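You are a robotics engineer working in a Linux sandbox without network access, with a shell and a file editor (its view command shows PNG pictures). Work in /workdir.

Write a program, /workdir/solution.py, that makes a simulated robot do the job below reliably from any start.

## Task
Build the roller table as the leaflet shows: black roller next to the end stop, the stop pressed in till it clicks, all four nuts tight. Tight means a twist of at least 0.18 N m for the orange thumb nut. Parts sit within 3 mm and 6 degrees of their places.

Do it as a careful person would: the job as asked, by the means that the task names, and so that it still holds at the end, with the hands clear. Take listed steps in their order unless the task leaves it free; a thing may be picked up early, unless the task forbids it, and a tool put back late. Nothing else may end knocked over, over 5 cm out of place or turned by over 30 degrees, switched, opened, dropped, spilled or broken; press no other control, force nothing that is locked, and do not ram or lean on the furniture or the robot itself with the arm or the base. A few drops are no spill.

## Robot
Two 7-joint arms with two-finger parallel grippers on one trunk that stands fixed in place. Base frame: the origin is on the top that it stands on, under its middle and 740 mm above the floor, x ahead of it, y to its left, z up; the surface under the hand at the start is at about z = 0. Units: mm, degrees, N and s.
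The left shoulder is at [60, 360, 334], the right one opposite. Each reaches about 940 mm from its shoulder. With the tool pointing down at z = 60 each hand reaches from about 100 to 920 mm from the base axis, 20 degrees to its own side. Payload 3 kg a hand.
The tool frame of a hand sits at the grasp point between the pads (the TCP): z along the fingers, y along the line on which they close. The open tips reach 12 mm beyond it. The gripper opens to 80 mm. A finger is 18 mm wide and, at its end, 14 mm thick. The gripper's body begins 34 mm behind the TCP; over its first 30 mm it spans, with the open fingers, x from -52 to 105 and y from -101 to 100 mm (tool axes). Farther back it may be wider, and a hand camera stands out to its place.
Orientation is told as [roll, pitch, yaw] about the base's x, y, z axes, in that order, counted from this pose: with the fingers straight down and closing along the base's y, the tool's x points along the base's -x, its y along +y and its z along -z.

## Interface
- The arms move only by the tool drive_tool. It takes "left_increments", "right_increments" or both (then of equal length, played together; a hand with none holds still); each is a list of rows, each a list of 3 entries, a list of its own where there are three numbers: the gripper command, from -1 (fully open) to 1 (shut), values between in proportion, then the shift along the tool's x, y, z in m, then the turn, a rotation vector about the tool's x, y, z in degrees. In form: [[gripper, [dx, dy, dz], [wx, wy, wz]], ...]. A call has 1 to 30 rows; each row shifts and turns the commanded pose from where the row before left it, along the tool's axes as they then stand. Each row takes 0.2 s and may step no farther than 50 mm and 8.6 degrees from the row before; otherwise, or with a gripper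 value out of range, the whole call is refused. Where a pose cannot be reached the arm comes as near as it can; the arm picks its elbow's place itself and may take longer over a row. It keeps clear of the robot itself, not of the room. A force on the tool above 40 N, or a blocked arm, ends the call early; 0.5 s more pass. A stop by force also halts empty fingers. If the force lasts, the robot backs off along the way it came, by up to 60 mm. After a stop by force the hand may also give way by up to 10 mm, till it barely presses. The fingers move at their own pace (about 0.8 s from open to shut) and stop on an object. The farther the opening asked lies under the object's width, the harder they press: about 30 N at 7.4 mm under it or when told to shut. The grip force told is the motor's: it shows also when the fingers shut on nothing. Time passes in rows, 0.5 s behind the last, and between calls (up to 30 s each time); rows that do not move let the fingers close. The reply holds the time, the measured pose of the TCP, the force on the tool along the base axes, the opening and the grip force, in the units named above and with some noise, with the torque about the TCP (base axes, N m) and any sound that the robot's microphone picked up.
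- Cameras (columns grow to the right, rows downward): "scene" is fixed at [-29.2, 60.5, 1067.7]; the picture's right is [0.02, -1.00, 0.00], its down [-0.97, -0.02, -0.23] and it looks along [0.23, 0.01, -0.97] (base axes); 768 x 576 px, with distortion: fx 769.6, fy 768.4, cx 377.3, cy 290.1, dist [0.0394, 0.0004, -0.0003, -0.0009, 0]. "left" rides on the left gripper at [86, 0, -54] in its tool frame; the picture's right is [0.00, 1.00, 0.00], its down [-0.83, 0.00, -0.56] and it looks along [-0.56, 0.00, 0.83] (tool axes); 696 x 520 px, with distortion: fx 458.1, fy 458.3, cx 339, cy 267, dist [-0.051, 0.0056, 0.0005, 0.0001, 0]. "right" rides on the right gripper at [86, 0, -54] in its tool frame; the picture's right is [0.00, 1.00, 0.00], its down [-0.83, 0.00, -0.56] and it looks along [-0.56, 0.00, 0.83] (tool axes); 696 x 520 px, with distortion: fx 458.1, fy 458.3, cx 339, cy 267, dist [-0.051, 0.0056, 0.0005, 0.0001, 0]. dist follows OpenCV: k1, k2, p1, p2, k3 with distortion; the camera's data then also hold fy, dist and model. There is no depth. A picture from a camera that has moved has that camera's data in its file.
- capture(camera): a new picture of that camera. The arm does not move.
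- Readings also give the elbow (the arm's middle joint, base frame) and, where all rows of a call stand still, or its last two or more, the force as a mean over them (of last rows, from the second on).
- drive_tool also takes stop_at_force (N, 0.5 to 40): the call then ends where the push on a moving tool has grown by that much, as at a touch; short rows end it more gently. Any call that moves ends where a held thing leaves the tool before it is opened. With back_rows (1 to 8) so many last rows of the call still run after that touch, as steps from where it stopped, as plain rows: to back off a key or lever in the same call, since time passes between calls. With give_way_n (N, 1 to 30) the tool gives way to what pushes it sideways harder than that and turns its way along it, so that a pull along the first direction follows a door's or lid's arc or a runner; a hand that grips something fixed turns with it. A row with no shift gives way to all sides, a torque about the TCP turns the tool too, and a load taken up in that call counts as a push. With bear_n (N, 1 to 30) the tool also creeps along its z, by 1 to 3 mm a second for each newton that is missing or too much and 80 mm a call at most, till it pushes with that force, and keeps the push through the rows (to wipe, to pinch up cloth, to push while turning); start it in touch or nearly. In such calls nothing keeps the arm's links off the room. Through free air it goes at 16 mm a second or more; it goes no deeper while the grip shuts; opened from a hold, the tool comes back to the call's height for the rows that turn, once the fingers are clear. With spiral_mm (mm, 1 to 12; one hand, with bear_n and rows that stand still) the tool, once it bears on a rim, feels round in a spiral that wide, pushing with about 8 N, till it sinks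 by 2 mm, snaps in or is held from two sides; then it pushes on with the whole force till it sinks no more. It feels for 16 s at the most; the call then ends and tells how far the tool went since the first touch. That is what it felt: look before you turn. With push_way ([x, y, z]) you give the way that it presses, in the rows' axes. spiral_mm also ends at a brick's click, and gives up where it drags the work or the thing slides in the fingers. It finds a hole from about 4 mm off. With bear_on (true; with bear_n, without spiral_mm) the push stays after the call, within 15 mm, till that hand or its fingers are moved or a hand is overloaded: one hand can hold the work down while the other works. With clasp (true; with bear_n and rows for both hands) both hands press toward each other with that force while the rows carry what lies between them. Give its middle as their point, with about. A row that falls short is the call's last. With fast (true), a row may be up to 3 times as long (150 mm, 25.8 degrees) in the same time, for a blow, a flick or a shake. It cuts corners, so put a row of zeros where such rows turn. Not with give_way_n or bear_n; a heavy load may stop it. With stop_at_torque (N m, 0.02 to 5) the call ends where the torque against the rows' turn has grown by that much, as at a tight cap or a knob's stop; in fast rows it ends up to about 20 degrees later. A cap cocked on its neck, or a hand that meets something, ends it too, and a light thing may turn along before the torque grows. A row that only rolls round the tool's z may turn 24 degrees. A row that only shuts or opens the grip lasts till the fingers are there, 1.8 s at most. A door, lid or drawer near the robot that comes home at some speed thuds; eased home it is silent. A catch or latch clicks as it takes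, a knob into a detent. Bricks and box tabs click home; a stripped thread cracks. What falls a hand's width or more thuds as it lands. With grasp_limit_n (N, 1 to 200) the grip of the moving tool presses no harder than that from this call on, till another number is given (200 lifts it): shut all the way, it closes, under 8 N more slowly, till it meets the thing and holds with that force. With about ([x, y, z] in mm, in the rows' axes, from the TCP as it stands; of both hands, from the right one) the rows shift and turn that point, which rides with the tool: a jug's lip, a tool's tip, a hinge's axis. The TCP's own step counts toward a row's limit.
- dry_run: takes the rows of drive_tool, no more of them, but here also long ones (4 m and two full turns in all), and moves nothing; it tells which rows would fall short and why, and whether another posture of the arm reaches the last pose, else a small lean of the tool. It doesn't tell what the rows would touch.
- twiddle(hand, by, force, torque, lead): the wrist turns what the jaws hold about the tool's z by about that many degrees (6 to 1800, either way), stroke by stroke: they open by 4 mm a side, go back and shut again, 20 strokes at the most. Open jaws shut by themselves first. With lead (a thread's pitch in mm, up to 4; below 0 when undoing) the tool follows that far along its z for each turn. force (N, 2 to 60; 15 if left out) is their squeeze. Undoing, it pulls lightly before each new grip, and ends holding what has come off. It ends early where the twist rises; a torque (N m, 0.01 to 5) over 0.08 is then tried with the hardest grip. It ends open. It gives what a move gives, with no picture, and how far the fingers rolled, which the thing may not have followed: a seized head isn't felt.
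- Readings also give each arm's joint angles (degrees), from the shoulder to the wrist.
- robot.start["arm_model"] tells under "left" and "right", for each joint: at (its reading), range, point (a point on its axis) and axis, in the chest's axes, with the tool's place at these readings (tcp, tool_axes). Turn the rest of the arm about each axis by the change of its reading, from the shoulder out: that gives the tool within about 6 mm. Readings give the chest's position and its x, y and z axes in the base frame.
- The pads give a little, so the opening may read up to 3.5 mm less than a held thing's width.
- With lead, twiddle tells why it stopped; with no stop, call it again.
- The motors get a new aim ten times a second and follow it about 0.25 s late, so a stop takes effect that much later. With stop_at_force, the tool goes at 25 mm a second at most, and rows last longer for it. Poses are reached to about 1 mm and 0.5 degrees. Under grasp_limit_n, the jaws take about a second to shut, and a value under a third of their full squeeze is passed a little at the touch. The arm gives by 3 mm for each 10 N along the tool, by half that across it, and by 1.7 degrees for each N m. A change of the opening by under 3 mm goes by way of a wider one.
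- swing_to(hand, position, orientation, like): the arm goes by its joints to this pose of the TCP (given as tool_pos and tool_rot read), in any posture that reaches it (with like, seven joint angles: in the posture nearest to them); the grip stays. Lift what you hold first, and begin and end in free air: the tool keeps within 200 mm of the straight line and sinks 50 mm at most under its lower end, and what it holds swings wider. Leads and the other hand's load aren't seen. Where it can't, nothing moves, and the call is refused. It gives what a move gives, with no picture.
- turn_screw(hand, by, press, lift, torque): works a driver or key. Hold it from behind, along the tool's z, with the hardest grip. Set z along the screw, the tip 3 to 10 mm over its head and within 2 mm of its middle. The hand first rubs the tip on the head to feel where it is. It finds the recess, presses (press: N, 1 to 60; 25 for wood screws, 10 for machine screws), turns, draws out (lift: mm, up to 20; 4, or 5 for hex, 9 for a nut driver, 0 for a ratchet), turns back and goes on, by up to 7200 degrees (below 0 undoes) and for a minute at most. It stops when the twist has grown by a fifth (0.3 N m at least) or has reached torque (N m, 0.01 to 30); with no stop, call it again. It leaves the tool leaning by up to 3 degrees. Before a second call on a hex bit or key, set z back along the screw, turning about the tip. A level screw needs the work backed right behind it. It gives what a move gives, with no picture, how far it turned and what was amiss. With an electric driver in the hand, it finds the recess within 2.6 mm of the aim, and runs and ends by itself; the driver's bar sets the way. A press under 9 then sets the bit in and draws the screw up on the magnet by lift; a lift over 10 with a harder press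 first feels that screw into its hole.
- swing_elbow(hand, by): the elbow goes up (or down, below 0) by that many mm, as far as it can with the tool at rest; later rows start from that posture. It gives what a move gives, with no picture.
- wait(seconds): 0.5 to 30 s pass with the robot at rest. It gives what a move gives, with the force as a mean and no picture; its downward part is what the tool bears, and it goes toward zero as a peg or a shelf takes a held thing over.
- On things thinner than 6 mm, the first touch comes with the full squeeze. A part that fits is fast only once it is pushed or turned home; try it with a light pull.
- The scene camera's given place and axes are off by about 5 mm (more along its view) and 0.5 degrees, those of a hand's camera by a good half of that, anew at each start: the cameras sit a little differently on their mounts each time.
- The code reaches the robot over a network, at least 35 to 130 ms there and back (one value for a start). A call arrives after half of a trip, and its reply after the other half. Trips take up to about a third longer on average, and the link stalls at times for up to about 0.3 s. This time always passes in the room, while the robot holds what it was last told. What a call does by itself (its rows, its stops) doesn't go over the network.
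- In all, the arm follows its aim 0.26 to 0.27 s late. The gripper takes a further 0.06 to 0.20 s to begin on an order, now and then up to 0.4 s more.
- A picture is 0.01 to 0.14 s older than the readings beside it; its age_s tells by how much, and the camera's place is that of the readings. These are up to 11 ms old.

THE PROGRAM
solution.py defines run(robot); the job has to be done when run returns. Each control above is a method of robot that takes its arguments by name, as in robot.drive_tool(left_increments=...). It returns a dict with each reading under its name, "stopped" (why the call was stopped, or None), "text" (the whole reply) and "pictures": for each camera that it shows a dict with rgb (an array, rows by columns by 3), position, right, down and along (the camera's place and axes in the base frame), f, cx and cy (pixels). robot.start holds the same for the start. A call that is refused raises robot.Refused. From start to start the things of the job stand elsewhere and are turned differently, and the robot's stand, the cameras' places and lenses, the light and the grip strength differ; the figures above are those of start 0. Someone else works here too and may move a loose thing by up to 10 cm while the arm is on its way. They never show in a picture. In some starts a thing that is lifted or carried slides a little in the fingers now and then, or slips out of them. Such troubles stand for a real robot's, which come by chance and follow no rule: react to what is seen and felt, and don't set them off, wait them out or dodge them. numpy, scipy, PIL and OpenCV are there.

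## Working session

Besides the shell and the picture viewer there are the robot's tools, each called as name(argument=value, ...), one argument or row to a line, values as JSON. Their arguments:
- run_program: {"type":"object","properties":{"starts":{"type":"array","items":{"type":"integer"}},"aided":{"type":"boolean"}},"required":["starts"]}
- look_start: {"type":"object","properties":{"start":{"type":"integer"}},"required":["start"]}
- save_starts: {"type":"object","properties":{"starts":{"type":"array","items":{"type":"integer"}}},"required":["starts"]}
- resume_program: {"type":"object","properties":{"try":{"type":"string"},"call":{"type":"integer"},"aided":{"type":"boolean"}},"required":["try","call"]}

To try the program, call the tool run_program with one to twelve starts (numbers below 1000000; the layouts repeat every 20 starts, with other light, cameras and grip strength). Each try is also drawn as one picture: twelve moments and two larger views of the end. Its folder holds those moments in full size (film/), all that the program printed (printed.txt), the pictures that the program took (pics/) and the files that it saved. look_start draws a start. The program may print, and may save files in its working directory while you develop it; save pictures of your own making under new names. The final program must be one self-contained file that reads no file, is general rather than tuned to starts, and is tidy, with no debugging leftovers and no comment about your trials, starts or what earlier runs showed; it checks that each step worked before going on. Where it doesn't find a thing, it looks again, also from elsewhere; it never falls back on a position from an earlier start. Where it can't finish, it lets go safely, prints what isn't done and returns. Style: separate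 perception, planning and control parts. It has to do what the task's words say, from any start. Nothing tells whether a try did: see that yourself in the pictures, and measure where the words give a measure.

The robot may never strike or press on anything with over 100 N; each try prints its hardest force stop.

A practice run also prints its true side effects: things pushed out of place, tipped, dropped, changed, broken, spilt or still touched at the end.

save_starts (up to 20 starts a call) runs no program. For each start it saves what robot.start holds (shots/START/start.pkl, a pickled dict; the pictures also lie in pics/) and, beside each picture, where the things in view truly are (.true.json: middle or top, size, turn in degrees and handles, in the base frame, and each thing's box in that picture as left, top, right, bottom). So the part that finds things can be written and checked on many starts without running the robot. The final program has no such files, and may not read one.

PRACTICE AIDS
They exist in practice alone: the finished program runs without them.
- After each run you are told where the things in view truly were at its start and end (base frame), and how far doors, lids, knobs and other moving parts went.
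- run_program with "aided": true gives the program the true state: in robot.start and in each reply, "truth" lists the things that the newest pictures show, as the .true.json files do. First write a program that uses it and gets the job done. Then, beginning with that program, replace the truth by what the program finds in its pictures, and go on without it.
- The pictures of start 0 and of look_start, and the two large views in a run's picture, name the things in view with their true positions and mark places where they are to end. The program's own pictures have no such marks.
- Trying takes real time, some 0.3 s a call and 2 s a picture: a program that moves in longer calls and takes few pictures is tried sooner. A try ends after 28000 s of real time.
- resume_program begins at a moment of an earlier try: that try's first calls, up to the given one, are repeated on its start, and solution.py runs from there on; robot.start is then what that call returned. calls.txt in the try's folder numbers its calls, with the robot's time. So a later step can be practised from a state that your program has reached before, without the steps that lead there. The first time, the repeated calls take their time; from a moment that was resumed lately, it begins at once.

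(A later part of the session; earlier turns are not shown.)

```bash
cd /workdir && ls && wc -l src/*.py && cat mkdev.sh && cat src/p1_base.py src/p2_shapes.py
```

```text
cal.pkl
camu.py
dev_tail.py
dv.py
e1.py
e2.py
e3.py
ef.py
exp_fine.py
exp_head.py
geo.py
head.py
kin.py
lg.sh
mk.sh
mkdev.sh
mont.py
pics
pr.sh
rect.py
runs
shots
sm.py
sm2.py
solution.py
src
start0
t1.py
t2.py
t3.py
t4.py
t5.py
tplan.py
   84 src/p1_base.py
  222 src/p2_shapes.py
  479 src/p3_see.py
  288 src/p4_plan.py
  131 src/p5_control.py
  363 src/p6_job.py
 1567 total
#!/bin/bash
cat src/p*.py dev_tail.py $1 > solution.py; python -m pyflakes solution.py 2>/dev/null | head; python -c "import solution"
"""Builds the roller table: end stop, black roller, five silver rollers, two rails, four nuts.

The file has five parts: geometry, the things' shapes, perception, planning and control,
followed by the job itself.  Lengths are in mm and angles in degrees; a pose is a 4 x 4 matrix.
"""
import itertools
from dataclasses import dataclass

import cv2
import numpy as np
from scipy import ndimage
from scipy.optimize import least_squares
from scipy.spatial.transform import Rotation

# ======================================================================================
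# Geometry
# ======================================================================================

X, Y, Z = np.eye(3)
inv = np.linalg.inv
norm = np.linalg.norm


def turn(axis, degrees):
    return cv2.Rodrigues(np.radians(degrees) * np.asarray(axis, float))[0]


def pose(position=(0, 0, 0), rotation=None):
    result = np.eye(4)
    result[:3, 3] = position
    if rotation is not None:
        result[:3, :3] = rotation
    return result


def at(x, y, z, yaw=0.0):
    return pose((x, y, z), turn(Z, yaw))


def spin(axis, degrees):
    return pose(rotation=turn(axis, degrees))


def apply(place, points):
    return np.asarray(points) @ place[:3, :3].T + place[:3, 3]


def nudged(place, change):
    """The pose shifted along and turned about its own axes by six numbers."""
    return place @ pose(change[:3], turn(change[3:], 1))


def change_between(a, b):
    """The six numbers that nudge pose a to pose b."""
    step = inv(a) @ b
    return np.r_[step[:3, 3], Rotation.from_matrix(step[:3, :3]).as_rotvec(degrees=True)]


def raised(place, height):
    return pose(height * Z) @ place


def yaw_of(place):
    return np.degrees(np.arctan2(place[1, 0], place[0, 0]))


def unit(vectors):
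    return vectors / np.maximum(norm(vectors, axis=-1, keepdims=True), 1e-9)


def sights_blocked(eye, points, blocks, grow):
    """Tells for each point whether the way from the eye to it passes through a block."""
    way = points - eye
    way = np.where(np.abs(way) < 1e-9, 1e-9, way)[:, None]
    a, b = (blocks[:, 0] - grow - eye) / way, (blocks[:, 1] + grow - eye) / way
    enter, leave = np.minimum(a, b).max(2), np.maximum(a, b).min(2)
    return ((enter < leave) & (enter < 1) & (leave > 0)).any(1)


def gaps_to(points, blocks):
    """Each point's distance from the nearest block."""
    outside = np.maximum(blocks[:, 0] - points[:, None], points[:, None] - blocks[:, 1])
    return (norm(np.maximum(outside, 0), axis=2) + np.minimum(outside.max(2), 0)).min(1)


# ======================================================================================
# Shapes.  Each thing has x along its length and z up; the fingers close along its y.
# ======================================================================================

class Shape:
    """A thing's edges, round sides and bulk, in its own axes."""

    def __init__(self, name, paint=None, rest=0.0, width=0.0):
        self.name, self.paint = name, paint
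        self.rest = rest                    # height of the origin over what the thing lies on
        self.width = width                  # between the fingers
        self.edges = np.zeros((0, 4, 3))    # point, tangent and the normals of both faces
        self.soft = np.zeros(0, bool)       # a soft edge shows only against what lies behind it
        self.blocks = np.zeros((0, 2, 3))   # lowest and highest corner
        self.drums = []                     # axis number, from, to, radius, middle
        self.skin = np.zeros((0, 2, 3))     # point and normal where the paint shows
        self.lean = np.eye(4)               # takes points into the axes of the blocks

    def add_edge(self, points, tangents, one_face, other_face, soft=False):
        rows = np.stack(np.broadcast_arrays(points, tangents, one_face, other_face), axis=1)
        self.edges, self.soft = np.concatenate([self.edges, rows]), np.r_[self.soft, [soft] * len(rows)]

    def line(self, a, b, one_face, other_face=None, step=4.0):
        a, b = np.array(a, float), np.array(b, float)
        count = max(2, int(norm(b - a) / step))
        points = a + np.outer((np.arange(count) + 1) / (count + 1), b - a)
        self.add_edge(points, unit(b - a), one_face, one_face if other_face is None else other_face)

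    def ring(self, middle, cap, radius, count, slopes=(0, 0), soft=False):
        """A circle round the axis cap, between two faces whose normals slope away from that axis."""
        first = np.roll(cap, 1)
        angles = 2 * np.pi * (np.arange(count) + 0.5) / count
        out = np.outer(np.cos(angles), first) + np.outer(np.sin(angles), np.cross(cap, first))
        faces = [np.cos(slope) * cap + np.sin(slope) * out for slope in np.radians(slopes)]
        self.add_edge(middle + radius * out, np.cross(cap, out), *faces, soft)

    def bevel(self, middle, cap, radius, width, count):
        """The bevelled end of a round thing."""
        self.ring(middle, cap, radius - width, count, (0, 45), soft=True)
        self.ring(middle - width * cap, cap, radius, count, (45, 90), soft=True)

    def block(self, low, high):
        self.blocks = np.concatenate([self.blocks, [np.sort([low, high], axis=0)]])

    def drum(self, axis, start, end, radius, middle=(0, 0, 0)):
        self.drums.append((axis, start, end, radius, np.array(middle, float)))

    def painted(self, points, normals):
        rows = np.stack(np.broadcast_arrays(np.array(points, float), normals), axis=1)
        self.skin = np.concatenate([self.skin, rows])

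    def cuboid(self, half, step):
        half, axes = np.array(half, float), np.eye(3)
        self.block(-half, half)
        for i, s, t in itertools.product(range(3), (-1, 1), (-1, 1)):
            a, b = s * axes[i - 1], t * axes[i - 2]
            middle = (a + b) * half
            self.line(middle - half * axes[i], middle + half * axes[i], a, b, min(step, half[i] / 3))
            self.painted([a * half + 0.4 * b * half + k * half * axes[i] for k in (-0.5, 0, 0.5)], a)

    def outline(self, eye):
        """Points and tangents of all edges and round sides that show from the eye."""
        points, tangents, one_face, other_face = self.edges.transpose(1, 0, 2)
        sight = unit(eye - points)
        least, most = np.sort([(sight * one_face).sum(1), (sight * other_face).sum(1)], axis=0)
        shown = np.where(self.soft, (least < 0) & (most > 0), most > 0.1)
        points, tangents = [points[shown]], [tangents[shown]]
        for axis, start, end, radius, middle in self.drums:
            along = np.eye(3)[axis]
            away = (eye - middle) * (1 - along)
            share = radius / max(norm(away), 1e-6)
            if share < 0.6:
                steps = np.linspace(start, end, max(3, int((end - start) / 2.5)) + 2)[1:-1]
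                for side in (-1, 1):
                    out = share * unit(away) + side * np.sqrt(1 - share ** 2) * np.cross(along, unit(away))
                    points.append(middle + radius * out + np.outer(steps, along))
                    tangents.append(np.tile(along, (len(steps), 1)))
        points, tangents = np.vstack(points), np.vstack(tangents)
        shown = ~self.hides(eye, points, -0.35)
        return points[shown], tangents[shown]

    def hides(self, eye, points, grow):
        """Tells for each point whether this thing, grown all round, covers it from the eye."""
        hidden = np.zeros(len(points), bool)
        if len(self.blocks):
            hidden |= sights_blocked(apply(self.lean, eye), apply(self.lean, points), self.blocks, grow)
        way = points - eye
        for axis, start, end, radius, middle in self.drums:
            across = 1 - np.eye(3)[axis]
            offset, flat = (eye - middle) * across, way * across
            square = np.maximum((flat ** 2).sum(1), 1e-9)
            nearest = -(flat @ offset) / square
            half = np.sqrt(np.maximum(nearest ** 2 - (offset @ offset - (radius + grow) ** 2) / square, 0))
            ends = (np.array([[start - grow], [end + grow]]) - eye[axis]) / (way[:, axis] + 1e-9)
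            enter, leave = np.maximum(nearest - half, ends.min(0)), np.minimum(nearest + half, ends.max(0))
            hidden |= (enter < leave) & (enter < 1) & (leave > 0)
        return hidden

    def gaps(self, points):
        """Each point's distance from the thing."""
        gaps = gaps_to(apply(self.lean, points), self.blocks) if len(self.blocks) else np.full(len(points), np.inf)
        for axis, start, end, radius, middle in self.drums:
            beside = norm((points - middle) * (1 - np.eye(3)[axis]), axis=1) - radius
            beyond = np.maximum(start - points[:, axis], points[:, axis] - end)
            outside = np.hypot(np.maximum(beside, 0), np.maximum(beyond, 0))
            gaps = np.minimum(gaps, outside + np.minimum(np.maximum(beside, beyond), 0))
        return gaps


SLOTS = (100, 60, 20, -20, -60, -100)       # along the frame, the first next to the end stop
STUD_X, STUD_Y, STUD_TOP = 80, 44, 71
WALL_TOP, RAIL_TOP, SOCKET_X = 50, 62, 142
BOARD_TOP, CRADLE_TOP = 8, 16


def frame_shape():
    shape = Shape("frame", "green")
    shape.block((-131.5, -62.5, 0), (158.5, 62.5, 14))
    shape.block((SOCKET_X - 10.4, -27.4, 0), (SOCKET_X + 10.4, 27.4, 43))
    shape.line((-131.5, -34, 14), (-131.5, 34, 14), Z, -X)
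    slots = np.sort(SLOTS)
    for s in (-1, 1):
        shape.block((-126, s * 44.6, 0), (157, s * 54, WALL_TOP))
        shape.block((-126, s * 35, 0), (157, s * 54, 37.3))
        shape.line((-126, s * 54, WALL_TOP), (157, s * 54, WALL_TOP), Z, s * Y, 6)
        shape.line((-126, s * 54, 14), (157, s * 54, 14), s * Y, step=9)
        shape.line((-126, s * 35, 14), (125, s * 35, 14), -s * Y, step=9)
        shape.line((-131.5, s * 62.5, 3), (158.5, s * 62.5, 3), s * Y, step=12)
        for a, b in zip(np.r_[-126, slots + 6.2], np.r_[slots - 6.2, 157]):
            shape.block((a, s * 35, 0), (b, s * 54, WALL_TOP))
            shape.line((a, s * 35, WALL_TOP), (b, s * 35, WALL_TOP), Z, -s * Y)
        for x in slots:
            shape.line((x - 4, s * 44.6, WALL_TOP), (x + 4, s * 44.6, WALL_TOP), Z, -s * Y)
            for k in (-1, 1):
                shape.line((x + k * 6.2, s * 35, WALL_TOP), (x + k * 6.2, s * 44.6, WALL_TOP), Z, step=3)
                shape.line((x + k * 4.4, s * 35, 48.2), (x + k * 4.4, s * 44.6, 48.2), unit(Z - k * X), step=3)
                shape.line((x + k * 4.4, s * 35, 37.3), (x + k * 4.4, s * 35, 48.2), -s * Y, step=3)
        for k, x in ((-1, -126), (1, 157)):
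            shape.line((x, s * 35, WALL_TOP), (x, s * 54, WALL_TOP), Z, k * X, 2.5)
            shape.line((x, s * 54, 14), (x, s * 54, WALL_TOP), s * Y, k * X)
            shape.line((x, s * 35, 14), (x, s * 35, WALL_TOP), -s * Y, k * X, 6)
            shape.drum(2, WALL_TOP, STUD_TOP - 1, 3, (k * STUD_X, s * STUD_Y, 0))
        shape.line((SOCKET_X + s * 10.4, -27.4, 44), (SOCKET_X + s * 10.4, 27.4, 44), Z, s * X)
        shape.line((SOCKET_X - 8, s * 27.4, 44), (SOCKET_X + 8, s * 27.4, 44), Z, s * Y)
        shape.painted([(SOCKET_X + s * 9, y, 44) for y in (-20, -10, 0, 10, 20)], Z)
    return shape


def roller_shape(paint):
    shape = Shape(paint + " roller", paint, rest=12.5, width=25)
    shape.drum(0, -31.8, 31.8, 12.5)
    for s in (-1, 1):
        shape.drum(0, *sorted((s * 33, s * 42.3)), 4)
        shape.bevel(s * 33 * X, s * X, 12.5, 1.2, 48)
        shape.bevel(s * 43.35 * X, s * X, 4, 1.05, 28)
        shape.ring(s * 33.2 * X, s * X, 9.05, 32)
    for out in (turn(X, angle) @ Z for angle in range(0, 360, 30)):
        shape.painted([12.5 * out + x * X for x in (-24, -12, 0, 12, 24)], out)
    return shape


def stop_shape():
    shape = Shape("end stop", "pink", rest=25, width=12)
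    shape.cuboid((23, 6, 25), 3)
    return shape


def rail_shape():
    shape = Shape("rail", "purple", rest=6, width=18)
    shape.cuboid((120, 9, 6), 5)
    for x, z in itertools.product((-STUD_X, STUD_X), (-1, 1)):
        shape.ring(x * X + 6 * z * Z, z * Z, 3.9, 20)
    return shape


def nut_shape():
    shape = Shape("nut", "orange", rest=10, width=25.5)
    shape.drum(2, -5, 5, 12.8)
    shape.ring(5 * Z, Z, 12.8, 48, (0, 90))
    shape.ring(-5 * Z, -Z, 12.8, 48, (0, 90))
    shape.ring(5 * Z, Z, 3.4, 20)
    for out in (turn(Z, angle) @ X for angle in range(0, 360, 30)):
        shape.painted([9 * out + 5 * Z], Z)
        shape.painted([12.6 * out], out)
    return shape


def leaflet_shape():
    """An A3 sheet that leans back on its stand; the origin is under the middle of its foot."""
    shape = Shape("leaflet")
    sheet = pose(4 * Z, turn(X, 60))
    shape.lean = inv(sheet)
    shape.block((-210, 0, -160), (210, 297, 0))
    for x, low, high in ((-210, 0, 297), (210, 0, 297), (106, 47, 85), (196, 47, 85),
                         *((100.7 * column, 8, 270) for column in range(-2, 3))):
        shape.line(*apply(sheet, [(x, low, 0), (x, high, 0)]), sheet[:3, 2], step=6)
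    for y, left, right in ((0, -210, 210), (139, -201, 201), (47, 106, 196), (85, 106, 196)):
        shape.line(*apply(sheet, [(left, y, 0), (right, y, 0)]), sheet[:3, 2], step=6)
    return shape


def post_shape(radius):
    """The foot of an arm, or the stand between the arms."""
    shape = Shape("post")
    shape.drum(2, 0, 420, radius)
    shape.drum(2, 0, 40, 80)
    return shape


FRAME, STOP, RAIL, NUT = frame_shape(), stop_shape(), rail_shape(), nut_shape()
BLACK, SILVER = roller_shape("black"), roller_shape("silver")
LEAFLET, FOOT, STAND = leaflet_shape(), post_shape(75), post_shape(28)

ROLLERS = BLACK, SILVER

# The leaflet's steps: each part with its pose in the frame's axes.
STEPS = [(STOP, at(SOCKET_X, 0, 55, 90)),
         *((SILVER if i else BLACK, at(x, 0, 41.3, 90)) for i, x in enumerate(SLOTS)),
         *((RAIL, at(0, y, WALL_TOP + RAIL.rest)) for y in (STUD_Y, -STUD_Y)),
         *((NUT, at(x, y, RAIL_TOP + NUT.rest)) for y in (STUD_Y, -STUD_Y) for x in (STUD_X, -STUD_X))]
THREAD = 5.6    # a nut stands this much over its seat when its thread begins to take
```

```bash
cd /workdir && cat src/p3_see.py
```

```text
# ======================================================================================
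# Perception
# ======================================================================================

CAMERA_TILT = 34.2
CAMERA_MOUNT = pose((86, 0, -54), turn(Y, -CAMERA_TILT) @ turn(Z, 90))

# Each paint under white light: hue, leeway of the hue, least and greatest saturation.  Hue and
# saturation are the angle and length of (log red/green, log blue/green).
PAINTS = {
    "green": (-108, 24, 0.35, 9),
    "pink": (14, 25, 0.45, 9),
    "purple": (65, 25, 0.27, 9),
    "orange": (-56, 22, 0.58, 9),
    "wood": (-58, 28, 0.17, 0.8),
    "silver": (0, 180, 0, 0.24),
    "black": (0, 180, 0, 0.5),
}
BRIGHT, DARK = 130, 58      # every picture is scaled to the first; black paint stays under the second


@dataclass(eq=False)
class Thing:
    shape: Shape
    place: np.ndarray

    @property
    def middle(self):
        return self.place[:3, 3]


@dataclass(eq=False)
class Seat:
    """A part's place in the frame, and how far the work on it has come."""
    shape: Shape
    place: np.ndarray       # in the frame's axes
    part: Thing = None
    fast: bool = False      # lying home, clicked in or tight
    mishaps: int = 0


@dataclass
class Fit:
    place: np.ndarray
    support: float      # share of the edge points that should show and do
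    count: int          # edge points that should show
    firmness: np.ndarray  # turns a change of the pose into the misfit that it would cause


class Camera:
    """What is known of one hand camera: how it sits on the tool, and what grey looks like to it."""

    def __init__(self):
        self.mount = CAMERA_MOUNT
        self.grey = None


class View:
    """One picture with the pose of the tool that took it."""

    def __init__(self, picture, camera, tool, gap):
        self.camera, self.tool = camera, tool
        self.focal = np.array([picture["f"], picture.get("fy", picture["f"])])
        self.centre = np.array([picture["cx"], picture["cy"]])
        self.lens = np.array(picture.get("dist", np.zeros(5)), float)
        image = cv2.GaussianBlur(np.asarray(picture["rgb"], np.float32), (0, 0), 0.7)
        if camera.grey is None:
            camera.grey = np.median(image[::4, ::4].reshape(-1, 3), axis=0)
        image /= np.float32(camera.grey)
        self.image = image * np.float32(BRIGHT / np.percentile(image[::4, ::4].mean(2), 70))
        self.size = np.array(image.shape[1::-1])
        self.fingers = np.array([np.sort([np.array(low) * (1, s, 1), np.array(high) * (1, s, 1)], axis=0)
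                                 for s in (-1, 1) for low, high in (
                                     ((-10, gap / 2, -14), (10, gap / 2 + 15, 12.5)),
                                     ((-12, gap / 2 + 7, -60), (12, gap / 2 + 32, -3)))])

    @property
    def place(self):
        return self.tool @ self.camera.mount

    def project(self, points):
        seen = apply(inv(self.place), points)
        x, y = (seen[:, :2] / np.maximum(seen[:, 2:], 1)).T
        k1, k2, p1, p2, k3 = self.lens
        r = np.minimum(x * x + y * y, 2)
        gain = 1 + r * (k1 + r * (k2 + r * k3))
        bent = np.c_[x * gain + 2 * p1 * x * y + p2 * (r + 2 * x * x),
                     y * gain + 2 * p2 * x * y + p1 * (r + 2 * y * y)]
        return bent * self.focal + self.centre

    def ground(self, pixels, height):
        """Where the sights through these pixels meet the level plane at that height."""
        flat = (np.array(pixels, float).reshape(-1, 1, 2) - self.centre) / self.focal
        flat = cv2.undistortPoints(flat, np.eye(3), self.lens).reshape(-1, 2)
        ways = np.c_[flat, np.ones(len(flat))] @ self.place[:3, :3].T
        eye = self.place[:3, 3]
        return eye + ways * ((height - eye[2]) / np.minimum(ways[:, 2:], -0.05))

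    def shows(self, points, others=()):
        """Tells for each point whether it is in the picture and not behind a finger or a thing."""
        pixels, eye = self.project(points), self.place[:3, 3]
        shown = (pixels > 5).all(1) & (pixels < self.size - 6).all(1)
        shown &= (points - eye) @ self.place[:3, 2] > 20
        shown &= ~sights_blocked(self.camera.mount[:3, 3], apply(inv(self.tool), points), self.fingers, 1.0)
        for thing in others:
            back = inv(thing.place)
            shown[shown] &= ~thing.shape.hides(apply(back, eye), apply(back, points[shown]), 1.0)
        return shown

    def colours(self, pixels):
        pixels = np.float32(pixels)
        return cv2.remap(self.image, pixels[..., 0], pixels[..., 1], cv2.INTER_CUBIC,
                         borderMode=cv2.BORDER_REPLICATE)


def has_paint(colours, paint, vivid=1.0):
    red, green, blue = np.moveaxis(np.log(np.maximum(colours, 0) + 3), -1, 0)
    hue, leeway, least, most = PAINTS[paint]
    chroma = (red - green + 1j * (blue - green)) * np.exp(-1j * np.radians(hue))
    good = (np.abs(np.angle(chroma, deg=True)) <= leeway) & (least * vivid <= abs(chroma)) & (abs(chroma) < most)
    if paint == "black":
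        return good & (colours.mean(-1) < DARK)
    return good & (colours.max(-1) > (DARK if paint == "silver" else 20))


def paint_share(thing, view, others=()):
    """The share of the thing's visible skin that has its paint; None if too little shows."""
    points = apply(thing.place, thing.shape.skin[:, 0])
    normals = thing.shape.skin[:, 1] @ thing.place[:3, :3].T
    shown = ((unit(view.place[:3, 3] - points) * normals).sum(1) > 0.4) & view.shows(points, others)
    if shown.sum() < 3:
        return None
    return has_paint(view.colours(view.project(points[shown])[None]), thing.shape.paint).mean()


class EdgeScan:
    """The picture's edges across the outline that a thing would have at a guessed pose."""

    def __init__(self, shape, place, view, others, spread, extra):
        points, tangents = shape.outline(apply(inv(place), view.place[:3, 3]))
        shown = view.shows(apply(place, points), others)
        points, tangents = points[shown], tangents[shown]
        pixels = view.project(apply(place, points))
        along = view.project(apply(place, points + 0.1 * tangents)) - pixels
        long_enough = norm(along, axis=1) > 0.02
        self.points, self.pixels, along = points[long_enough], pixels[long_enough], unit(along[long_enough])
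        self.view, self.place, self.across = view, place, np.c_[-along[:, 1], along[:, 0]]
        self.slopes = np.stack([self.moved(nudged(place, 0.01 * d)) / 0.01 for d in np.eye(6)], axis=1)
        reach = min(60, np.ceil((np.abs(self.slopes) @ spread).max(initial=0) + extra))
        self.offsets = np.arange(-reach - 1, reach + 1.1, 0.5)
        self.peaks = self.fine = np.zeros((0, len(self.offsets)))
        if len(self.points):
            line = self.pixels[:, None] + self.offsets[:, None] * self.across[:, None]
            profile = sum(view.colours(line + k * along[:, None]) for k in (-2, 0, 2)) / 3
            steep = norm(np.gradient(profile, axis=1), axis=2) * 2
            steep *= np.sqrt(120 / (np.abs(profile).mean(2) + 20))
            before, after = np.roll(steep, 1, axis=1), np.roll(steep, -1, axis=1)
            peak = (steep >= before) & (steep > after)
            peak[:, :2] = peak[:, -2:] = False
            self.peaks = np.where(peak, steep ** 2 / (steep ** 2 + 5.0 ** 2), 0)
            self.fine = self.offsets + 0.25 * (before - after) / np.minimum(before - 2 * steep + after, -1e-6)
            self.steep = np.where(peak, steep, 0)

    def moved(self, place):
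        """How far each outline point moves across its edge if the thing is at that pose."""
        return ((self.view.project(apply(place, self.points)) - self.pixels) * self.across).sum(1)

    def votes(self, changes, blur):
        """How much edge lies under the outline after each of these changes of pose."""
        if not len(self.points):
            return np.zeros(len(changes))
        steps = np.arange(-int(2 * blur), int(2 * blur) + 1)
        near = ndimage.grey_dilation(self.peaks, structure=-(steps[None] / (2.0 * blur)) ** 2)
        near = np.maximum(near, 0)
        near[:, [0, -1]] = 0
        column = np.rint(2 * (changes @ self.slopes.T - self.offsets[0])).astype(int)
        return near[np.arange(len(near)), np.clip(column, 0, near.shape[1] - 1)].sum(1)

    def matches(self, width):
        """Offset and weight of the edge that best belongs to each outline point."""
        if not len(self.points):
            return np.zeros(0), np.zeros(0)
        rows = np.arange(len(self.points))
        best = (np.sqrt(self.steep) * np.exp(-0.5 * (self.offsets / width) ** 2)).argmax(1)
        offsets = self.fine[rows, best]
        return offsets, self.peaks[rows, best] / (1 + (offsets / (0.5 * width)) ** 2)


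def coarse_fit(shape, guess, views, spread, others=(), least=8):
    """The pose on a grid round the guess whose outline meets the most edges, and their share."""
    scans = [EdgeScan(shape, guess, view, others, spread, 3) for view in views]
    slopes = np.vstack([scan.slopes for scan in scans])
    if len(slopes) < least:
        return guess, 0.0
    travel = np.percentile(np.abs(slopes), 85, axis=0) * spread
    blur = 1.5
    while np.prod(2 * np.rint(travel / blur) + 1) > 3000:
        blur *= 1.2
    grids = [np.linspace(-s, s, 2 * int(n) + 1) if n else [0] for s, n in zip(spread, np.rint(travel / blur))]
    changes = np.array(list(itertools.product(*grids)))
    share = sum(scan.votes(changes, blur) for scan in scans) / len(slopes)
    best = np.argmax(share - 0.02 * ((changes / np.maximum(spread, 1e-6)) ** 2).sum(1))
    return nudged(guess, changes[best]), share[best]


def fit(shape, guess, views, spread, others=()):
    """Lays the shape's outline on the pictures' edges.

    spread tells how far the thing may be from the guess, along and about its own axes.
    """
    spread = np.array(spread, float)
    place, _ = coarse_fit(shape, guess, views, spread, others)
    trust = np.diag(0.6 / np.maximum(spread, 1e-4))
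    for width in (2.5, 1.8, 1.3, 1.3):
        scans = [EdgeScan(shape, place, view, others, 0 * spread, 2 * width) for view in views]
        offsets, weights = np.hstack([scan.matches(width) for scan in scans])
        root = np.sqrt(weights)
        rows = np.vstack([np.vstack([scan.slopes for scan in scans]) * root[:, None], trust])
        wanted = np.r_[offsets * root, trust @ change_between(place, guess)]
        place = nudged(place, np.linalg.lstsq(rows, wanted, rcond=None)[0])
    support = np.mean(weights > 0.25) if len(weights) else 0.0
    return Fit(place, support, len(weights), np.linalg.cholesky(rows.T @ rows).T)


def best_fit(shape, guesses, views, spread, others=(), least=20):
    """The best fit from several guesses, of which at least so many edge points must show."""
    spread = np.array(spread, float)
    rough = sorted((coarse_fit(shape, guess, views, spread, others, least) for guess in guesses),
                   key=lambda result: -result[1])
    return max((fit(shape, place, views, spread / 2, others) for place, _ in rough[:3]),
               key=lambda result: result.support * (result.count >= least))


def calibrate(camera, views, frame):
    """Works out how the camera sits on the tool from several views of the frame.

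    Returns the frame's pose, or None if the views do not agree on it.
    """
    for spread in ((8, 8, 6, 0.6, 0.6, 1.5), (1.5, 1.5, 1.5, 0.3, 0.3, 0.4)):
        fits = [(view, fit(FRAME, frame, [view], spread)) for view in views]
        seen = [(view.tool, inv(view.place) @ f.place, f.firmness) for view, f in fits if f.support > 0.55]
        if len(seen) < 3:
            return None

        def unpack(values):
            return nudged(CAMERA_MOUNT, values[:6]), at(values[6], values[7], 0, values[8])

        def misfit(values):
            mount, place = unpack(values)
            return np.concatenate([firmness @ change_between(tool @ mount @ relative, place)
                                   for tool, relative, firmness in seen] + [values[:6] / (8, 8, 8, 1, 1, 1)])

        camera.mount, frame = unpack(least_squares(misfit, np.r_[np.zeros(6), frame[:2, 3], yaw_of(frame)]).x)
    return frame if fit(FRAME, frame, views, (0.3, 0.3, 0, 0, 0, 0.1)).support > 0.6 else None


def blobs(view, paint, height, least, most):
    """Patches of a paint with an area between least and most, as points on a level plane."""
    pixel_area = ((view.place[2, 3] - height) / view.focal[0]) ** 2
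    patches = []
    for vivid in (1.0, 1.5):
        mask = cv2.morphologyEx(np.uint8(has_paint(view.image, paint, vivid)), cv2.MORPH_OPEN, np.ones((3, 3)))
        count, labels, stats, _ = cv2.connectedComponentsWithStats(mask)
        patches += [view.ground(np.argwhere(labels == label)[::3, ::-1], height) for label in range(1, count)
                    if least < stats[label, cv2.CC_STAT_AREA] * pixel_area < most]
    return patches


def ground_edges(view, height, yaw, cell=2.0):
    """Edge strength across and along the direction yaw, on a grid over a level plane."""
    middle = view.ground([view.centre], height)[0]
    steps = np.arange(-1, 1, cell / (0.85 * norm(view.place[:3, 3] - middle))) * 0.85 * norm(view.place[:3, 3] - middle)
    grid = apply(at(*middle, yaw), np.stack(np.meshgrid(steps, steps, [0]), axis=-1)[:, :, 0])
    pixels = view.project(grid.reshape(-1, 3)).reshape(*grid.shape[:2], 2)
    flat = view.colours(pixels) * (pixels > 0).all(2, keepdims=True) * (pixels < view.size).all(2, keepdims=True)
    inside = ndimage.minimum_filter(flat.sum(2) > 0, 3)
    across, along = (norm(slope, axis=2) * inside for slope in np.gradient(flat, axis=(0, 1)))
    return grid, [np.maximum(a - b, 0) / (a + 6) for a, b in ((across, along), (along, across))]


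def strongest(scores, grid, yaw, apart):
    """The local peaks of a score over a ground grid, as (score, pose)."""
    peaks = np.argwhere((scores == ndimage.maximum_filter(scores, apart)) & (scores > 0.2))
    return [(scores[i, j], at(*grid[i, j, :2], 0, yaw)) for i, j in peaks]


def distinct(seeds, apart, most):
    """The best-scoring poses that lie well apart."""
    kept = []
    for _, place in sorted(seeds, key=lambda seed: -seed[0]):
        if len(kept) < most and all(norm(place[:3, 3] - other[:3, 3]) > apart for other in kept):
            kept.append(place)
    return kept


def roller_seeds(view):
    """Places where two edges run side by side, a roller's width apart, between two ends."""
    seeds = []
    for yaw in range(0, 180, 9):
        grid, (across, along) = ground_edges(view, 19, yaw)
        sides = ndimage.uniform_filter1d(ndimage.maximum_filter1d(across, 3, axis=0), 29, axis=1)
        ends = ndimage.uniform_filter1d(ndimage.maximum_filter1d(along, 3, axis=1), 11, axis=0)
        sides = np.minimum(np.roll(sides, 7, axis=0), np.roll(sides, -7, axis=0))
        ends = np.minimum(np.roll(ends, 17, axis=1), np.roll(ends, -17, axis=1))
        seeds += strongest(np.sqrt(np.maximum(sides * ends, 0)), grid, yaw, 9)
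    return distinct(seeds, 14, 40)


def level_under(view, shape, place, others):
    """The height of what a thing lies on: a board if there is wood round it, else the table."""
    length = np.abs(shape.edges[:, 0, 0]).max()
    ring = np.array([(x * length, y * (shape.width / 2 + 7), 0) for x in np.linspace(-0.8, 0.8, 7) for y in (-1, 1)])
    ring = apply(at(*place[:2, 3], BOARD_TOP, yaw_of(place)), ring)
    ring = ring[view.shows(ring, [*others, Thing(shape, place)])]
    on_board = len(ring) and has_paint(view.colours(view.project(ring)[None]), "wood").mean() > 0.3
    return BOARD_TOP if on_board else 0


def confirmed(shape, result, view, others):
    """The thing, if the fit's edges and the paint inside them bear it out."""
    thing = Thing(shape, result.place)
    share = paint_share(thing, view, others)
    return thing if result.count >= 25 and result.support > 0.55 and share is not None and share > 0.5 else None


def find_parts(view, shape, others):
    """All loose parts of one shape that the view shows, apart from the known other things."""
    if shape in ROLLERS:
        seeds = [[place] for place in roller_seeds(view)]
    else:
        seeds = []
        for points in blobs(view, shape.paint, BOARD_TOP + 1.3 * shape.rest, 150, 2500 if shape is NUT else 12000):
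            centre, sides, yaw = cv2.minAreaRect(np.float32(points[:, :2]))
            yaws = {RAIL: [yaw + 90 * (sides[0] < sides[1])], STOP: range(0, 180, 15), NUT: [0]}[shape]
            seeds.append([at(*centre, 0, yaw) for yaw in yaws])
    found = []
    for guesses in seeds:
        middle = raised(guesses[0], BOARD_TOP + shape.rest)
        known = [*others, *found]
        if not view.shows(middle[None, :3, 3], known)[0] or clearance(middle[None, :3, 3], known) < 8:
            continue
        height = level_under(view, shape, middle, known) + shape.rest
        spread = (8, 8, 0, 0, 0, {NUT: 0, RAIL: 2}.get(shape, 8))
        thing = confirmed(shape, best_fit(shape, [raised(g, height) for g in guesses], [view], spread, known),
                          view, known)
        if thing and clearance(thing.middle[None], known) > 8:
            found.append(thing)
    return found


def find_frame(view, others=()):
    """The frame's pose, searched for round every green patch that could be its socket."""
    fits = [best_fit(FRAME, [at(*points.mean(0)[:2], 0, yaw) @ pose(-SOCKET_X * X) for yaw in range(0, 360, 6)],
                     [view], (12, 14, 0, 0, 0, 3), others, least=150)
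            for points in blobs(view, "green", 36, 300, 6000)]
    fits = [fit(FRAME, f.place, [view], (3, 3, 5, 0, 0, 0.5), others) for f in fits if f.count > 100]
    best = max(fits, key=lambda f: f.support * f.count, default=None)
    return at(*best.place[:2, 3], 0, yaw_of(best.place)) if best and best.support > 0.5 else None


def find_leaflet(views, others):
    """The leaflet, searched for along the longest straight edges on the table."""
    seeds = []
    for view, yaw in itertools.product(views, range(-135, -44, 3)):
        grid, (across, _) = ground_edges(view, 4, yaw, 3.0)
        seeds += strongest(ndimage.uniform_filter1d(ndimage.maximum_filter1d(across, 2, axis=0), 70, axis=1),
                           grid, yaw, (7, 70))
    seeds = [seed for seed in seeds if clearance(raised(seed[1], 10)[None, :3, 3], others) > 30]
    guesses = [place @ pose(slide * X) for place in distinct(seeds, 50, 14) for slide in range(-180, 181, 60)]
    result = best_fit(LEAFLET, guesses, views, (32, 8, 0, 0, 0, 3), others, least=90) if guesses else None
    return Thing(LEAFLET, result.place) if result and result.count > 90 and result.support > 0.5 else None


def clearance(points, things):
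    """The least distance of any of the points from any of the things."""
    return min((thing.shape.gaps(apply(inv(thing.place), points)).min() for thing in things), default=np.inf)


def find_in_hand(view, load):
    """The held part's pose in the tool's axes; it is taken to have slid only where that is plain."""
    guess = view.tool @ load.place
    result = fit(load.shape, guess, [view], (7, 1, 7, 0, 9, 0))
    change = change_between(guess, result.place)
    if abs(change[2]) < 1.5 and abs(change[4]) < (1 if load.shape is RAIL else 4):
        result = fit(load.shape, guess @ pose(change[0] * X), [view], (2, 1, 0, 0, 0, 0.3 * (load.shape is RAIL)))
    return inv(view.tool) @ result.place if result.support > 0.4 else load.place


class Scene:
    """What stands where, as last seen."""

    def __init__(self, shoulders):
        self.posts = [Thing(STAND, np.eye(4)), *(Thing(FOOT, at(x, y, 0)) for x, y, _ in shoulders)]
        self.frame = self.leaflet = None
        self.seats = [Seat(shape, place) for shape, place in STEPS]
        self.loose = []
        self.spots = []     # places that picked-up parts have left free

    @property
    def built(self):
        return [seat.part for seat in self.seats if seat.part]

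    def next_seat(self):
        return next((seat for seat in self.seats if not (seat.part and seat.fast)), None)

    def things(self, without=None):
        everything = (*self.posts, self.frame, self.leaflet, *self.built, *self.loose)
        return [thing for thing in everything if thing and thing is not without]

    def parts(self, shape):
        return [part for part in self.loose if part.shape is shape]

    def add_parts(self, view):
        for shape in (RAIL, STOP, NUT, BLACK, SILVER):
            self.loose += find_parts(view, shape, self.things())

    def take_stock(self, view):
        """Brings everything up to date that a view from above shows."""
        if not self.track_frame(view):
            place = find_frame(view)
            if place is not None:
                self.move_frame(place)
        seat = self.next_seat()
        if view.shows(apply(self.frame.place @ seat.place, seat.shape.edges[:, 0]), self.posts).all():
            self.check_seat(seat, view)
        self.loose = [part for part in self.loose
                      if not view.shows(apply(part.place, part.shape.edges[:, 0]), self.posts).all()]
        self.add_parts(view)

    def move_frame(self, place):
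        shift = place @ inv(self.frame.place)
        for thing in (self.frame, *self.built):
            thing.place = shift @ thing.place

    def track_frame(self, view, *in_front):
        """Follows the frame where it has moved a little; tells whether it was found."""
        result = fit(FRAME, self.frame.place, [view], (3, 3, 0, 0, 0, 1), [*self.built, *in_front])
        found = result.count > 30 and result.support > 0.5
        if found:
            self.move_frame(result.place)
        return found

    def refit(self, part, view):
        """Measures a loose part from close by; forgets it, and tells so, if it is not there."""
        shape, others = part.shape, self.things(part)
        other_level = BOARD_TOP * np.sign(BOARD_TOP / 2 + shape.rest - part.middle[2])
        for place in (part.place, raised(part.place, other_level)):
            result = fit(shape, place, [view], (6, 6, 0, 0, 0, {NUT: 0, RAIL: 2}.get(shape, 7)), others)
            if confirmed(shape, result, view, others):
                part.place = result.place
                return True
        self.loose.remove(part)
        return False

    def take_away(self, part):
        """Notes that a part was picked up, and what could lie in its place."""
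        self.loose.remove(part)
        if part.shape is RAIL:
            self.spots += [Thing(NUT, part.place @ at(x, 0, NUT.rest - RAIL.rest)) for x in (-80, -40, 0, 40, 80)]
        elif part.shape in ROLLERS:
            self.spots.append(Thing(SILVER, part.place))

    def free_spots(self, part):
        """Free places in which a part would lie still, the nearest first."""
        spots = [spot.place for spot in self.spots
                 if spot.shape is part.shape and clearance(spot.middle[None], self.things()) > 40]
        return sorted(spots, key=lambda spot: norm(spot[:3, 3] - part.middle))

    def check_seat(self, seat, view):
        """Notes, and tells, whether the view shows a part in the seat."""
        seat.part = None
        others = [self.frame, *self.built]
        for height in (THREAD, 0) if seat.shape is NUT else (0,):
            place = raised(self.frame.place @ seat.place, height)
            result = fit(seat.shape, place, [view], (2.5, 2.5, 0, 0, 0, 0), others)
            if confirmed(seat.shape, result, view, others) and norm(change_between(place, result.place)) < 3:
                seat.part = Thing(seat.shape, place)
        return seat.part is not None
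```

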